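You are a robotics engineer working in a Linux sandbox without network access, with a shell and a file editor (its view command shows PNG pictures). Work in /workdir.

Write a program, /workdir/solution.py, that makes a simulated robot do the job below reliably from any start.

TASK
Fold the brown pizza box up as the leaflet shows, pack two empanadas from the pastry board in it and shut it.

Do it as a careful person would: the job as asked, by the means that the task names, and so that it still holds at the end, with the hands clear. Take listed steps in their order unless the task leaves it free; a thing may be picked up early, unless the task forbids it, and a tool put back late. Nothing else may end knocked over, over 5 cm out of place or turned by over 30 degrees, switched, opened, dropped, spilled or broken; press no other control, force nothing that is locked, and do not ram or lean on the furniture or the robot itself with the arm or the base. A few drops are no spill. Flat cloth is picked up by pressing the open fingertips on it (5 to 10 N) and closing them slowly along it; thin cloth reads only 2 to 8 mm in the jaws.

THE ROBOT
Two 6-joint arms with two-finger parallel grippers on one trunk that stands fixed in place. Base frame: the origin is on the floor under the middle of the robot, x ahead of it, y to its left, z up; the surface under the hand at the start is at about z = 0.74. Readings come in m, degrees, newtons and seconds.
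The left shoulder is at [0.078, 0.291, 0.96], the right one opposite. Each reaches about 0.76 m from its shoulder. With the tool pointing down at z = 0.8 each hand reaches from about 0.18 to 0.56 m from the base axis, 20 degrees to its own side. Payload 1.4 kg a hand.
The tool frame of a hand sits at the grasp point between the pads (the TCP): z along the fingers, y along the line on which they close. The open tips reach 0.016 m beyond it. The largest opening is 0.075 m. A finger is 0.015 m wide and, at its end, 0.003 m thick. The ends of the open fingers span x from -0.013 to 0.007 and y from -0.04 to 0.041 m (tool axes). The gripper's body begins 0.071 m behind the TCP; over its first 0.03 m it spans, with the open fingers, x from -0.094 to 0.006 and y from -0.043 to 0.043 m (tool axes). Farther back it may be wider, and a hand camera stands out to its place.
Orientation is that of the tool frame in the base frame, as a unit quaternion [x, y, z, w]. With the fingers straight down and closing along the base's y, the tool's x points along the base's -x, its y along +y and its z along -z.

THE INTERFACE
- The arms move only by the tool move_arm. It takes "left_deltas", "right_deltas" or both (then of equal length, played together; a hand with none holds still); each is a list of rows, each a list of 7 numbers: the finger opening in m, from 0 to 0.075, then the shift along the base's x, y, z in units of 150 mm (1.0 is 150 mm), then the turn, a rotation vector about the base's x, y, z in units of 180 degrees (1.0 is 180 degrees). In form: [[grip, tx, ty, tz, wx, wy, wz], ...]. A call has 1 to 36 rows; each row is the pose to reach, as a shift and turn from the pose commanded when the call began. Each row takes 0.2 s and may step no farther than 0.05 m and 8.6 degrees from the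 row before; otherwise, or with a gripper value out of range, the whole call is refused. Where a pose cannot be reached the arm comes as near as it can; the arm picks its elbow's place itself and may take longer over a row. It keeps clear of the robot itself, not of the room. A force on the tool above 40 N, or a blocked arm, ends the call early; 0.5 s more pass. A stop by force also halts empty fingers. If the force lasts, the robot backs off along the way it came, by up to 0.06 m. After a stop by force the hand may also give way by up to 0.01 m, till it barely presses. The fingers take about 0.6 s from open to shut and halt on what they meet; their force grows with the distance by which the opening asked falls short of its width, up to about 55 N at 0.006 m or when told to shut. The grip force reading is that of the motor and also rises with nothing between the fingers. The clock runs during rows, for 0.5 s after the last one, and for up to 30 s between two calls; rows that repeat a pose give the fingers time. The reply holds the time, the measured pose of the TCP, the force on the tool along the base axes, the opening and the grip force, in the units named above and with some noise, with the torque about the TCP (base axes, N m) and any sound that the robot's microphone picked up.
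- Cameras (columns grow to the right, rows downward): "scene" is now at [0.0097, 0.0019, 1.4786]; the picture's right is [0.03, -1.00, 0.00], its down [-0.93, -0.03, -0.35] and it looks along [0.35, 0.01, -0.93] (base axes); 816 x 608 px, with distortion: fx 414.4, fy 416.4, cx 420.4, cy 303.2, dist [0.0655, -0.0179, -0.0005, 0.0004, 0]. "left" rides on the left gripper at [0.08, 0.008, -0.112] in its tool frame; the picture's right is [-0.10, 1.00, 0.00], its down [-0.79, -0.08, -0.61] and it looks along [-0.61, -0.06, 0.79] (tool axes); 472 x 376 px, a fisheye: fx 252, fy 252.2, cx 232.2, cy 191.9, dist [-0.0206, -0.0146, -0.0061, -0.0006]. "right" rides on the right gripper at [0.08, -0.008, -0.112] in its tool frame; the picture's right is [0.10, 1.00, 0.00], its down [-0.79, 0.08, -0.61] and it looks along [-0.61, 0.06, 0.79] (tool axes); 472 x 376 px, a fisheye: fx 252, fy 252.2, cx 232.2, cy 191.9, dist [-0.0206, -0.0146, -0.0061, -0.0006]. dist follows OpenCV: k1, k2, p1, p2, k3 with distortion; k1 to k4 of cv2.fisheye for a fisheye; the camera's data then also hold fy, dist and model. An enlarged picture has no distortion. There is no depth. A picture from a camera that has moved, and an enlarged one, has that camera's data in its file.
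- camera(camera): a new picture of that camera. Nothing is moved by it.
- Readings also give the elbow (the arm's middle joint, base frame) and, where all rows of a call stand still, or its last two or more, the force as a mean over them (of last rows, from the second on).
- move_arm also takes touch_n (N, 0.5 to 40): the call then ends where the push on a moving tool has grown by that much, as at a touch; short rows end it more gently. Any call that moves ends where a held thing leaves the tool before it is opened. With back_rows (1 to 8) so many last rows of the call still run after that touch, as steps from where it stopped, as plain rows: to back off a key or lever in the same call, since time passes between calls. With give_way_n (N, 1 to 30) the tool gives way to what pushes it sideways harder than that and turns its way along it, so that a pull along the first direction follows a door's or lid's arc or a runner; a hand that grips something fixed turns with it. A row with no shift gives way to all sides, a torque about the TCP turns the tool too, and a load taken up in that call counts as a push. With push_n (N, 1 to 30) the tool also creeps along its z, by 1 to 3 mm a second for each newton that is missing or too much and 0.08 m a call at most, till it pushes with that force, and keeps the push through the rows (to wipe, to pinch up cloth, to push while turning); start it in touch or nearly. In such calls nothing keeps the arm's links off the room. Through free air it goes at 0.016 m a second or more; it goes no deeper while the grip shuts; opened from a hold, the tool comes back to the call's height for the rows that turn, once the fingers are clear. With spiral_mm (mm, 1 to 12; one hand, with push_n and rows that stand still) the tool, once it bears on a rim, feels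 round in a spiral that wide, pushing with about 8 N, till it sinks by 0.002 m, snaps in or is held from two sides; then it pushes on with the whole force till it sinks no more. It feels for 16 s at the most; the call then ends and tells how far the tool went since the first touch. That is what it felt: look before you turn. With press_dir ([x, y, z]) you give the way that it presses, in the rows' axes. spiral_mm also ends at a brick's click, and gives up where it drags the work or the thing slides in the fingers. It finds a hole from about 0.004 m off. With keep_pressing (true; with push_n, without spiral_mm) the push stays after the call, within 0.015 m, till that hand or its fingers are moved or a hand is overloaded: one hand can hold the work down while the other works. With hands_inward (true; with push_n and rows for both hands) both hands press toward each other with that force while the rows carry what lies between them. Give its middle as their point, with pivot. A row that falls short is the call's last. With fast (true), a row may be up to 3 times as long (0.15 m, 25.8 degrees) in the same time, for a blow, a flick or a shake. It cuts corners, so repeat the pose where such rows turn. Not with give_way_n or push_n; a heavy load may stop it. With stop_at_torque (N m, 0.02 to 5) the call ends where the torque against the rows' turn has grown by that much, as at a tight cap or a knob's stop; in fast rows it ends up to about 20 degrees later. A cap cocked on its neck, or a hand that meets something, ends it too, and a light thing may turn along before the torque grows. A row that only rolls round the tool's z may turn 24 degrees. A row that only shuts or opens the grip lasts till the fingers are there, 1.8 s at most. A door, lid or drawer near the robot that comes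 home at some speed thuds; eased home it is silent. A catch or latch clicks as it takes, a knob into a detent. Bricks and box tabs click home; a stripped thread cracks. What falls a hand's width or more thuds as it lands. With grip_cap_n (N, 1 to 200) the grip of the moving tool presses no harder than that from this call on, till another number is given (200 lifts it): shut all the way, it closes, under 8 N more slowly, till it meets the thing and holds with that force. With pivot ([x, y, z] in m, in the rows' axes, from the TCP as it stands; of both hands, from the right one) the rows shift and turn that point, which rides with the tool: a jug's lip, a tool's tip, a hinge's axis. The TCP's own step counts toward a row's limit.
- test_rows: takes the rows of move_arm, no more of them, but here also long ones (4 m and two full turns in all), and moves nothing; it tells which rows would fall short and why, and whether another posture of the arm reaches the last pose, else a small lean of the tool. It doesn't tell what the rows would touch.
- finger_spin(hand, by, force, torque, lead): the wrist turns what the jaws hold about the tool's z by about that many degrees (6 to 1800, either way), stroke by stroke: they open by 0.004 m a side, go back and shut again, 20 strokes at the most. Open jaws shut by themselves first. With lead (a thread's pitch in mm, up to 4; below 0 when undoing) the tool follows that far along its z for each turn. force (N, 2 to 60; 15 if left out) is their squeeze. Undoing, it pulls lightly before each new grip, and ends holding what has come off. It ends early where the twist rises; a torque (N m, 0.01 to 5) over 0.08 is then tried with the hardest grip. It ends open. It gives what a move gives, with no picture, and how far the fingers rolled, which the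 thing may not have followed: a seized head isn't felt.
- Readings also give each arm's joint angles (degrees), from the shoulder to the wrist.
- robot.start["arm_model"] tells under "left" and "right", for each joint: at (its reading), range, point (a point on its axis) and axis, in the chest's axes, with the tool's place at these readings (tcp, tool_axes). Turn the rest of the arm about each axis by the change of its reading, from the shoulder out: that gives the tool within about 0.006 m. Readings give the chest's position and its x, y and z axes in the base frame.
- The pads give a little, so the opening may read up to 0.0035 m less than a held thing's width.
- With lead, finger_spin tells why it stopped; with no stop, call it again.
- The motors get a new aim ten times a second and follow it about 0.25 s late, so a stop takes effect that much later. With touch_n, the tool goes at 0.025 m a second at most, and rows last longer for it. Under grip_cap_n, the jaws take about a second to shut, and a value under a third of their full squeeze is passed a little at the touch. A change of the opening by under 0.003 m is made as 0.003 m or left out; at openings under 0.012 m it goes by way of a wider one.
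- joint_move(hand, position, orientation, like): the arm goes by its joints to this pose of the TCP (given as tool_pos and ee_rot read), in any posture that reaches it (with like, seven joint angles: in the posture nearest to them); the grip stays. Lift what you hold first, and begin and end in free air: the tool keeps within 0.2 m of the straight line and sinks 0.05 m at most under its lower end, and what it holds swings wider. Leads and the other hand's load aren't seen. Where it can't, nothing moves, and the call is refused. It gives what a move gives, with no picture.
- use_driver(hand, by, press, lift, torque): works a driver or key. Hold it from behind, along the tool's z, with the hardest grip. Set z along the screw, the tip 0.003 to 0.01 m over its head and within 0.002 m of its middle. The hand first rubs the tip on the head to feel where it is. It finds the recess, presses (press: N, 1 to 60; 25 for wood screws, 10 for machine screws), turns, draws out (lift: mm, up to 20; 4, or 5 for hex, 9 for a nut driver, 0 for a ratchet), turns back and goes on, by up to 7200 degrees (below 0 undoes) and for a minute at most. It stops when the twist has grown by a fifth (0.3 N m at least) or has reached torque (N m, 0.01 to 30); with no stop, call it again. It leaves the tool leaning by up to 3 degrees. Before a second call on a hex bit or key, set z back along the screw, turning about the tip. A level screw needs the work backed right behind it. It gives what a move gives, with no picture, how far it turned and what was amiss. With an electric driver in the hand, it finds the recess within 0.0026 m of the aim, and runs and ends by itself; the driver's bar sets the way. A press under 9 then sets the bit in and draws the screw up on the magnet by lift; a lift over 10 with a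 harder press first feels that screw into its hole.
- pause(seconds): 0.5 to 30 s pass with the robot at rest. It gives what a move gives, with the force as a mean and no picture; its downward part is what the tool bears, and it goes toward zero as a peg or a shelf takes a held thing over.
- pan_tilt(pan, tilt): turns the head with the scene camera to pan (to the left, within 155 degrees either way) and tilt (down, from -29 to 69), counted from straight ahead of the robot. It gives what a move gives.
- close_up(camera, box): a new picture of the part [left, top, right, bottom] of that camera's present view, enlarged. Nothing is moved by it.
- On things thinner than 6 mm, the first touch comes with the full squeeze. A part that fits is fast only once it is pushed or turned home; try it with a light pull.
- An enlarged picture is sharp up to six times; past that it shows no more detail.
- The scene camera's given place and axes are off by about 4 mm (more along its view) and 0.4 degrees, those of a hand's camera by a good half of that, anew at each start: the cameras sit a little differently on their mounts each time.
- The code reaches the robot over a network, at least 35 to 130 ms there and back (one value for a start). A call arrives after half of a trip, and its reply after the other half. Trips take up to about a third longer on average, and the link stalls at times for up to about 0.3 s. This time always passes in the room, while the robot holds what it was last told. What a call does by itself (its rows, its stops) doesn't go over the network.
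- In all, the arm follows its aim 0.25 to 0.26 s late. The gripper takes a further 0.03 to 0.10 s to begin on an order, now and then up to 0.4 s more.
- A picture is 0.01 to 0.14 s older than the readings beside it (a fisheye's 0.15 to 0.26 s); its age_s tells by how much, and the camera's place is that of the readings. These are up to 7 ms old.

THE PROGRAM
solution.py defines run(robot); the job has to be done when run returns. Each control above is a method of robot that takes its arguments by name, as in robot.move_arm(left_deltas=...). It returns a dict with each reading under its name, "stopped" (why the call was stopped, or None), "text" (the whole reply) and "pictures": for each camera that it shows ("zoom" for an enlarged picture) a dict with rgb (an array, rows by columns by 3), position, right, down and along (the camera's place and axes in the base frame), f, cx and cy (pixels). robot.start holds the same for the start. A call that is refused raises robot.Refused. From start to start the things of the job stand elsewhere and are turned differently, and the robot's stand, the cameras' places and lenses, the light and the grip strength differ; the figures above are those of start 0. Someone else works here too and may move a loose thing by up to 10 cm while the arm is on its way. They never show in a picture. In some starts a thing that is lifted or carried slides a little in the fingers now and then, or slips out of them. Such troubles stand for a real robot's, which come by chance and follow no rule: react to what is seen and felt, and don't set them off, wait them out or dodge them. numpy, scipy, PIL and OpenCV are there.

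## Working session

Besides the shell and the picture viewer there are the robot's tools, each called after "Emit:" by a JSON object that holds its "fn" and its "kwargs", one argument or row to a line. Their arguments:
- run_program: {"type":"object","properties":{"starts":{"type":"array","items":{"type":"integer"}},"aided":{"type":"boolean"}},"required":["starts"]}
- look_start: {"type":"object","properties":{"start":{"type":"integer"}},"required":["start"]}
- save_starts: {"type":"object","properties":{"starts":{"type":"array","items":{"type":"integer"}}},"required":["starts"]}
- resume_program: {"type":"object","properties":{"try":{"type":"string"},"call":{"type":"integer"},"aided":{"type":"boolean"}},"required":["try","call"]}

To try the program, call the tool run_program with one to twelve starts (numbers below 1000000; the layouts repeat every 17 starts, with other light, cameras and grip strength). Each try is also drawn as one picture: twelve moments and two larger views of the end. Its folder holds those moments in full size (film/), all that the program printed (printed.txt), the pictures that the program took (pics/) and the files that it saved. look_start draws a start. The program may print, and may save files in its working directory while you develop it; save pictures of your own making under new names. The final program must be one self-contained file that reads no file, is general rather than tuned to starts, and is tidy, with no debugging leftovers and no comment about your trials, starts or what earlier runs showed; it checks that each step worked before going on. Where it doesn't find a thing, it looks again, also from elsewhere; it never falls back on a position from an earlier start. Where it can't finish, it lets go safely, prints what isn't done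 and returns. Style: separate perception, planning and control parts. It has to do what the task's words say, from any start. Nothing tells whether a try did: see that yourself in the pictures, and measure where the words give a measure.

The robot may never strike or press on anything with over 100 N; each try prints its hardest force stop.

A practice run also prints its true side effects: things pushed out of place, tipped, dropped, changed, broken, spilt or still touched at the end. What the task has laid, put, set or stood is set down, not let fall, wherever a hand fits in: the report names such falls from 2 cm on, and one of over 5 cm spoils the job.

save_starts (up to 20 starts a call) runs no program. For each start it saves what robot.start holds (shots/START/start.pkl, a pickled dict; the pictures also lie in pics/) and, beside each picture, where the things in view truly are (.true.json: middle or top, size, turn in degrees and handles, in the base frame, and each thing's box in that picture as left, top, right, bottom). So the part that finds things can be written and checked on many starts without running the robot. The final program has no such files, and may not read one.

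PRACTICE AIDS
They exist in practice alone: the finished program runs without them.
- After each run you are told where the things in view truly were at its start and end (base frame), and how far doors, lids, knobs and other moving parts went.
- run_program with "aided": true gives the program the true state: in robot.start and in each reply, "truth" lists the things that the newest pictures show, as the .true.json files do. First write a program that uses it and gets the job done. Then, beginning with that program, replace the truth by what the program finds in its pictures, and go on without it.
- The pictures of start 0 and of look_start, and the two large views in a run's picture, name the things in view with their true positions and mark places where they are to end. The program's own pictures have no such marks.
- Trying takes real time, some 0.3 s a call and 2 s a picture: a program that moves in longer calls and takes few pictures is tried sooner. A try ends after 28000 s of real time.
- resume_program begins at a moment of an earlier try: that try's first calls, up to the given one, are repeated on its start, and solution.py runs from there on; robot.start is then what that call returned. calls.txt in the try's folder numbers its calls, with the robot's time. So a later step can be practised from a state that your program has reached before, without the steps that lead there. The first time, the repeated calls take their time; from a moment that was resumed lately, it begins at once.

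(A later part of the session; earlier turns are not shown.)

View /workdir/pics/s.png

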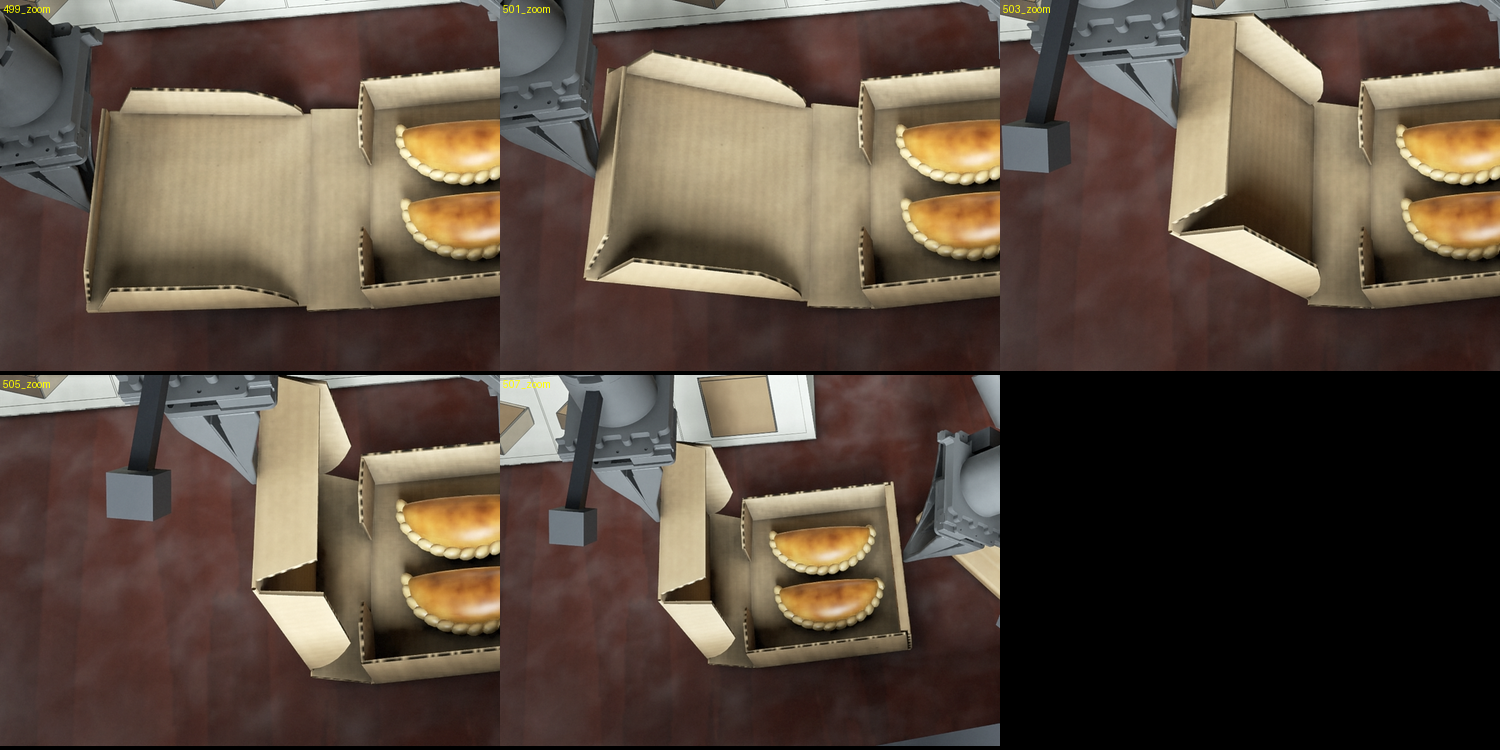

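```bash
cd /workdir; ls; ls dev; wc -l dev/*.py
```

```text
dev
pics
runs
shots
solution.py
start0
an1.py
an2.py
an3.py
an4.py
an5.py
an6.py
an7.py
cal1.py
calib.pkl
clear.py
crop.py
dry.py
e1.py
e10.py
e11.py
e12.py
e13.py
e14.py
e15.py
e16.py
e17.py
e18.py
e19.py
e2.py
e20.py
e21.py
e22.py
e23.py
e24.py
e25.py
e26.py
e27.py
e28.py
e29.py
e3.py
e30.py
e31.py
e32.py
e33.py
e34.py
e35.py
e36.py
e37.py
e38.py
e39.py
e4.py
e40.py
e41.py
e42.py
e43.py
e44.py
e45.py
e5.py
e6.py
e7.py
e8.py
e9.py
flat.py
geom.py
kin.py
lib0.py
lib1.py
mk.sh
p2.py
p3.py
plan.py
prim.py
prim_pinch.py
prim_two.py
reach1.py
rect.py
sheet.py
top.py
    37 dev/an1.py
    26 dev/an2.py
    13 dev/an3.py
    29 dev/an4.py
    30 dev/an5.py
    10 dev/an6.py
    13 dev/an7.py
    38 dev/cal1.py
    15 dev/clear.py
     8 dev/crop.py
    20 dev/dry.py
    13 dev/e1.py
    17 dev/e10.py
    32 dev/e11.py
    31 dev/e12.py
     8 dev/e13.py
     9 dev/e14.py
    14 dev/e15.py
    26 dev/e16.py
    17 dev/e17.py
    31 dev/e18.py
    11 dev/e19.py
    19 dev/e2.py
    19 dev/e20.py
     9 dev/e21.py
    12 dev/e22.py
    10 dev/e23.py
    16 dev/e24.py
    11 dev/e25.py
    11 dev/e26.py
     7 dev/e27.py
    20 dev/e28.py
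    12 dev/e29.py
    15 dev/e3.py
    11 dev/e30.py
     5 dev/e31.py
     6 dev/e32.py
    14 dev/e33.py
    11 dev/e34.py
    12 dev/e35.py
     9 dev/e36.py
    20 dev/e37.py
    13 dev/e38.py
    19 dev/e39.py
    20 dev/e4.py
    10 dev/e40.py
    11 dev/e41.py
    11 dev/e42.py
    18 dev/e43.py
     9 dev/e44.py
    12 dev/e45.py
    15 dev/e5.py
    16 dev/e6.py
    12 dev/e7.py
    11 dev/e8.py
    25 dev/e9.py
    45 dev/flat.py
    20 dev/geom.py
    28 dev/kin.py
    88 dev/lib0.py
   204 dev/lib1.py
    37 dev/p2.py
    58 dev/p3.py
   121 dev/plan.py
    48 dev/prim.py
    60 dev/prim_pinch.py
    47 dev/prim_two.py
    31 dev/reach1.py
    23 dev/rect.py
    20 dev/sheet.py
    23 dev/top.py
  1752 total
```

```bash
cd /workdir; cat dev/lib1.py; cat dev/mk.sh
```

```text
import numpy as np, pickle, cv2, time
from scipy.spatial.transform import Rotation as Rot
from scipy.optimize import least_squares
np.set_printoptions(precision=1, suppress=True, linewidth=170)
_LOG = []
def log(*a):
    with open('log.txt', 'a') as f: print(*a, file=f)
DOWN = np.diag([-1., 1., -1.]); MM = 1e-3; TABLE = 0.740; CARD = 0.003
J6 = [0, 1, 3, 4, 5, 6]
def rodr(a, t):
    K = np.array([[0, -a[2], a[1]], [a[2], 0, -a[0]], [-a[1], a[0], 0]]); return np.eye(3)+np.sin(t)*K+(1-np.cos(t))*(K@K)
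def rot(axis, deg):
    a = np.asarray({'x': (1, 0, 0), 'y': (0, 1, 0), 'z': (0, 0, 1)}[axis] if isinstance(axis, str) else axis, float)
    return rodr(a/np.linalg.norm(a), np.radians(deg))
def rvec(R): return Rot.from_matrix(R).as_rotvec()
def rexp(v):
    n = np.linalg.norm(v); return np.eye(3) if n < 1e-12 else rodr(v/n, n)
def project(c, P):
    d = np.asarray(P)-np.asarray(c['position']); x = d@np.asarray(c['right']); y = d@np.asarray(c['down']); z = d@np.asarray(c['along'])
    m = c.get('model')
    if m == 'fisheye':
        r = np.hypot(x, y)+1e-12; t = np.minimum(np.arctan2(r, z), 1.35); k = c['dist']; td = t*(1+k[0]*t**2+k[1]*t**4+k[2]*t**6+k[3]*t**8); a, b = x/r*td, y/r*td
    else:
        a, b = x/z, y/z
        if m == 'radial':
            k = c['dist']; r2 = a*a+b*b; f = 1+k[0]*r2+k[1]*r2**2+k[4]*r2**3
            a, b = a*f+2*k[2]*a*b+k[3]*(r2+2*a*a), b*f+k[2]*(r2+2*b*b)+2*k[3]*a*b
    return c['cx']+c['f']*a, c['cy']+c.get('fy', c['f'])*b
class Kin:
    def __init__(s, start, name):
        m = start['arm_model'][name]; o = np.array(start['chest position']); A = np.array(start['chest axes']).T
        s.at = np.radians(np.array(m['at'])[J6]); s.lim = np.radians(np.array(m['range'])[J6])
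        s.pt = np.array(m['point'])[J6]@A.T+o; ax = np.array(m['axis'])[J6]@A.T; s.ax = ax/np.linalg.norm(ax, axis=1)[:, None]
        s.p0 = A@np.array(m['tcp'])+o; s.R0 = Rot.from_matrix(A@np.array(m['tool_axes']).T).as_matrix()
    def fk(s, q, full=False):
        R = np.eye(3); t = np.zeros(3); P = []; A = []
        for i in range(6):
            P.append(R@s.pt[i]+t); A.append(R@s.ax[i])
            Q = rodr(s.ax[i], q[i]-s.at[i]); t = t+R@(s.pt[i]-Q@s.pt[i]); R = R@Q
        p = R@s.p0+t; R = R@s.R0
        if not full: return p, R
        P = np.array(P); A = np.array(A)
        return p, R, np.vstack([np.cross(A, p-P).T, A.T]), P
    def ik(s, p, R, q=None, lim=None):
        q = (s.at if q is None else q).copy(); lim = s.lim if lim is None else lim
        for it in range(80):
            p1, R1, J, _ = s.fk(q, True); e = np.r_[p-p1, 0.2*rvec(R@R1.T)]; J[3:] *= 0.2
            if np.linalg.norm(e) < 3e-5: return q, True
            d = np.linalg.solve(J.T@J+2e-5*np.eye(6), J.T@e); d *= min(1, 0.3/np.abs(d).max())
            q1 = np.clip(q+d, lim[:, 0], lim[:, 1])
            if np.abs(q1-q).max() < 1e-5: break
            q = q1
        return q, False
LAG = np.radians([.42, .9, 1.0, .9, .95, .95]); SAG = np.radians([0, .1, .15, .1, 0, 0]); PLAY = np.radians([.2, .05, .05, .25, .25, .7])
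STIFF = np.array([80, 80, 80, 10, 10, 10.])
class Unreachable(Exception): pass
class Arm:
    W = np.zeros(6); ff = np.zeros(6)
    def __init__(s, name, r):
        s.name = name; s.kin = Kin(r, name); s.off = np.zeros(6); s.mount = np.zeros(3); s.side = np.zeros(6); s.read(r)
        s.cp, s.cR, s.g = s.p.copy(), s.R.copy(), min(0.075, s.open); s.qd = s.q.copy(); s.obs = []; s.extra = np.zeros((2, 6))
    def read(s, r):
        n = s.name
        s.p = np.array(r[n+'_tool_pos']); s.R = Rot.from_quat(r[n+'_ee_rot']).as_matrix()
        s.tq = np.array(r[n+'_wrist_torque']); s.f = np.array(r.get(n+'_mean force', r[n+'_contact_force'])); s.open = r[n+'_opening']; s.gf = r[n+'_grip_force']
        s.q = s.kin.ik(s.p, s.R, np.radians(np.array(r[n+'_joint angles'])[J6]), s.kin.lim+[-.2, .2])[0]
    def link(s): return s.q+s.off-PLAY*s.side
    def pose(s): return s.kin.fk(s.link())
    def force(s, r):
        p, R, J, _ = s.kin.fk(s.link(), True); Jt = J[:3]+np.cross(J[3:].T, R@r).T
        return np.linalg.lstsq(Jt.T/STIFF[:, None], s.qd+s.ff-s.link(), rcond=None)[0]
    def goal(s): return s.kin.fk(s.qd)
    def solve(s, p, R, q):
        q, ok = s.kin.ik(p, R, q, s.kin.lim+s.off[:, None]+np.radians([2.5, -2.5]))
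        if not ok: raise Unreachable(f'{s.name} {p*1000} {np.degrees(q)}')
        return q
    def path(s, wps, v, w):
        out = []; (p, R), g, q, W = s.goal(), s.g, s.qd, s.W
        for i, wp in enumerate(wps):
            wp = list(wp)+[None]*(5-len(wp)); W1 = wp[4] if wp[4] is not None else W if wp[0] is None else np.zeros(6)
            p1 = p if wp[0] is None else np.asarray(wp[0], float); R1 = R if wp[1] is None else wp[1]; g1 = g if wp[2] is None else wp[2]
            rv = rvec(R1@R.T)
            n = wp[3] or max(1, int(np.ceil(max(np.linalg.norm(p1-p)/(v*0.2), np.degrees(np.linalg.norm(rv))/(w*0.2))-1e-6)))
            ts = np.arange(1, n+1)/n
            if i == len(wps)-1 and not wp[3] and max(np.linalg.norm(p1-p)/0.008, np.linalg.norm(rv)/0.03) > n: ts = np.r_[ts[:-1], 1-np.array([.45, .12, 0])/n]
            for t in ts:
                q = s.solve(p+(p1-p)*t, rexp(rv*t)@R, q); out.append((q, g+(g1-g)*t if g1 > -0.5 and g > -0.5 else g1, W+(W1-W)*t))
            p, R, g, W = p1, R1, g1, W1
        return out
    def commands(s, path):
        out = []
        for q, g, W in path:
            ff = s.kin.fk(q, True)[2].T@W/STIFF
            s.side = np.clip(s.side+(q-s.qd)/np.radians(0.05), -1, 1); s.qd = q; s.g = g; s.W = W; s.ff = ff
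            s.qc = q+ff-s.off+(s.lag(q)+PLAY)*s.side-SAG
            out.append((*s.kin.fk(s.qc), float(np.clip(g, 0, 0.075))))
        return out
    def load(s, q):
        p, R, J, P = s.kin.fk(q, True)
        pts = np.array([(P[1]+P[2])/2, P[2], (P[2]+P[3])/2, P[3], P[4], p+R@[-0.04, 0, -0.11]]); m = np.array([1.0, 0.5, 0.6, 0.4, 0.4, 0.9]); first = np.array([1, 1, 2, 2, 3, 5])
        return np.array([9.8*(m*(first >= i))@(np.cross(pts-P[i], [0, 0, -1.])@J[3:, i]) for i in range(6)])
    def lag(s, q):
        ex = np.where(s.side > 0, s.extra[0], s.extra[1])
        return np.radians([.42, 0, 0, .6, .9, .95]+np.array([0, .17, .19, .5, .5, 0])*np.abs(s.load(q)))+ex
    def rows(s, cmds):
        rows = [[g]+((p-s.cp)/0.15).tolist()+(rvec(R@s.cR.T)/np.pi).tolist() for p, R, g in cmds]
        s.cp, s.cR = cmds[-1][:2]
        return rows
class Bot:
    def __init__(s, robot):
        s.r = robot; s.h = {n: Arm(n, robot.start) for n in ('left', 'right')}; s.n = 0; s.last = robot.start
        s.scene = {k: v for k, v in robot.start['pictures']['scene'].items() if k != 'rgb'}
    def __getstate__(s): return {k: v for k, v in s.__dict__.items() if k not in ('r', 'last')}
    def call(s, name, **k):
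        k.pop('_', None)
        r = getattr(s.r, name)(**k); s.n += 1; s.last = r
        if 'left_tool_pos' in r:
            for h in s.h.values(): h.read(r)
        for t in r.get('truth', []):
            if t['name'] == 'brown pizza box': s.tbox = t
        return r
    def move(s, left=None, right=None, v=0.15, w=25, **opt):
        ps = {n: s.h[n].path(x, v, w) for n, x in (('left', left), ('right', right)) if x is not None}
        r = s.play(ps, **opt); s.save(str(s.n), False); return r
    def play(s, ps, **opt):
        N = max(len(x) for x in ps.values())
        for x in ps.values(): x += [x[-1]]*(N-len(x))
        if 'DRY' in globals():
            cl = min((clearance(*[arm_points(h.kin, *(ps[n][i][:2] if n in ps else (h.qd, h.g))) for n, h in s.h.items()]), i) for i in range(N))
            if cl[0] < 0.02: print('call', s.n+1, 'clear %.0f row %d/%d' % (cl[0]*1000, cl[1], N))
        raw = {n: [(s.h[n].cp, s.h[n].cR, s.h[n].g)]+s.h[n].commands(x) for n, x in ps.items()}; cs = {n: [] for n in ps}
        for i in range(N):
            m = max(int(max(np.linalg.norm(x[i+1][0]-x[i][0])/0.048, np.degrees(np.linalg.norm(rvec(x[i+1][1]@x[i][1].T)))/8.3))+1 for x in raw.values())
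            for n, x in raw.items():
                (p0, R0, g0), (p1, R1, g1) = x[i], x[i+1]
                cs[n] += [(p0+(p1-p0)*k/m, rexp(rvec(R1@R0.T)*k/m)@R0, g1) for k in range(1, m+1)]
        for a in range(0, len(cs[n]), 36):
            r = s.call('move_arm', **{n+'_deltas': s.h[n].rows(x[a:a+36]) for n, x in cs.items()}, **opt)
            if r['stopped'] or 'short' in r['text']:
                log('STOP', r['stopped'], [l for l in r['text'].split('\n') if 'short' in l])
                if 'held thing' not in (r['stopped'] or ''): raise RuntimeError('stop')
                keep = {n: (h.qd, h.g, h.W) for n, h in s.h.items() if n not in ps and np.any(h.W)}
                s.resync()
                if keep: s.play({n: [x]*3 for n, x in keep.items()})
                return r
        for n in ps:
            h = s.h[n]
            with open('k.txt', 'a') as f: print(*np.r_[h.q-h.qc, h.kin.fk(h.q, True)[2].T@np.r_[h.f, h.tq]].round(4), file=f)
        for l in r['text'].split('\n'):
            if l.split(':')[0].split('_')[0].split(' ')[0] not in ('clock', 'left', 'right', 'chest', 'head', 'stops'): log('TEXT', l)
        return r
    def resync(s):
        for h in s.h.values(): h.cp, h.cR = h.p.copy(), h.R.copy(); h.qd = h.link(); h.W = np.zeros(6); h.ff = np.zeros(6)
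    def settle(s, name, tol=1.2, n=3):
        h = s.h[name]
        for it in range(n):
            e = h.qd-h.link(); (p, R), (pg, Rg) = h.pose(), h.goal()
            if it == 0:
                with open('fr.txt', 'a') as f: print(name, *np.r_[h.load(h.qd), h.side, np.degrees(h.lag(h.qd)+e*h.side)].round(3), file=f)
            if np.linalg.norm(p-pg) < tol*MM and np.linalg.norm(rvec(R@Rg.T)) < 0.012: break
            for j in range(6):
                if abs(e[j]) < np.radians([.08, .08, .1, .15, .15, .3][j]): continue
                if abs(h.side[j]) == 1: h.extra[int(h.side[j] < 0), j] = np.clip(h.extra[int(h.side[j] < 0), j]+0.8*e[j]*h.side[j], -0.012, 0.02)
                if e[j]*h.side[j] > 0 or abs(e[j]) > np.radians([.15, .15, .2, .3, .3, .6][j]): h.side[j] = np.sign(e[j])
            s.play({name: [(h.qd, h.g, h.W)]*2})
    def zoom(s, P, half=70):
        u, v = project(s.scene, np.asarray(P, float)); hx, hy = half, half*608/816
        u = np.clip(u, hx, 816-hx); v = np.clip(v, hy, 608-hy)
        return s.call('close_up', camera='scene', box=[int(u-hx), int(v-hy), int(u+hx), int(v+hy)])['pictures']['zoom']
    def hzoom(s, name, P, half=45):
        h = s.h[name]; p, R = h.pose(); sg = 1 if name == 'left' else -1
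        A = np.array([[-0.10*sg, 1, 0], [-0.79, -0.08*sg, -0.61], [-0.61, -0.06*sg, 0.79]])@R.T
        c = dict(position=p+R@[0.08, 0.008*sg, -0.112], right=A[0], down=A[1], along=A[2], model='fisheye', f=252, cx=232, cy=190, dist=[-.0206, -.0146, -.0061, 0])
        u, v = project(c, np.asarray(P, float)); hx, hy = half, half*376/472
        u = np.clip(u, hx, 472-hx); v = np.clip(v, hy, 376-hy)
        return s.call('close_up', camera=name, box=[int(u-hx), int(v-hy), int(u+hx), int(v+hy)])['pictures']['zoom']
    def look(s, cam):
        pic = s.call('camera', camera=cam)['pictures'][cam]
        if cam == 'scene': s.scene = {k: v for k, v in pic.items() if k != 'rgb'}
        return pic
    def angles(s):
        t = {x['name'].replace('brown pizza box', 'B').strip(): x for x in s.last.get('truth', [])}
        return ' '.join(f"{''.join(w[0] for w in k[2:].split()).upper() if ' ' in k[2:] else k[2:]}={x['now']:.1f}" for k, x in sorted(t.items()) if 'now' in x and k[0] == 'B' and abs(x['now']) > 0.45) + (f" |{np.round(s.loc(np.array(t["B"]["centre"]))).astype(int)}{t["B"]["yaw"]:.0f},{t["B"]["tilt"]}" if 'B' in t else '')
    # box frame helpers (mm, z above the table)
    def W(s, u, v, z): return s.c+s.B@np.array([u, v, z])*MM
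    def loc(s, P): return s.B.T@(P-s.c)/MM
    def aim(s, cam, lu=0, lv=0):
        t = np.hypot(lu, lv); return s.B@(rot((-lv, lu, 0), t) if t else np.eye(3))@rot('z', cam-180)@DOWN
    def at(s, uvz, R, g=0., finger=0, n=None, F=(0, 0, 0), cmd=None):
        F = s.B@np.asarray(F, float); r = R@tip(g, finger)
        return (s.W(*uvz)-r, R, g if cmd is None else cmd, n, np.r_[F, np.cross(r, F)])
    def rep(s, tag, name, finger=0):
        h = s.h[name]; p, R = h.pose(); pg, Rg = h.goal()
        log(f"{s.n} {tag} {name[0]} tip{s.loc(p+R@tip(h.open if finger else 0, finger))} goal{s.loc(pg+Rg@tip(h.g if h.g >= 0 else h.open, finger)).round().astype(int)} F{s.B.T@h.force(tip(h.open, finger))} o{h.open*1000:.0f}/{h.gf:.0f} {s.angles()}")
    def save(s, tag, say=True):
        pickle.dump(s, open(f'ck_{tag}.pkl', 'wb')) if False else pickle.dump(dict(bot={k: v for k, v in s.__getstate__().items() if k != 'h'}, h={n: {k: (v if k != 'kin' else v.__dict__) for k, v in h.__dict__.items()} for n, h in s.h.items()}), open(f'ck_{tag}.pkl', 'wb'))
        if say: log('CHECKPOINT', tag, 'call', s.n)
    @staticmethod
    def load(robot, path):
        d = pickle.load(open(path, 'rb')); s = Bot.__new__(Bot); s.__dict__.update(d['bot']); s.r = robot; s.last = robot.start; s.h = {}
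        for n, x in d['h'].items():
            h = s.h[n] = Arm.__new__(Arm); h.__dict__.update(x); h.kin = Kin.__new__(Kin); h.kin.__dict__.update(x['kin'])
        return s
def tip(g=0., finger=0): return np.array([0.0035, finger*g/2, 0.016])
#!/bin/bash
cd /workdir; cat dev/lib1.py dev/clear.py dev/flat.py dev/cal1.py dev/prim.py "$@" > solution.py
```

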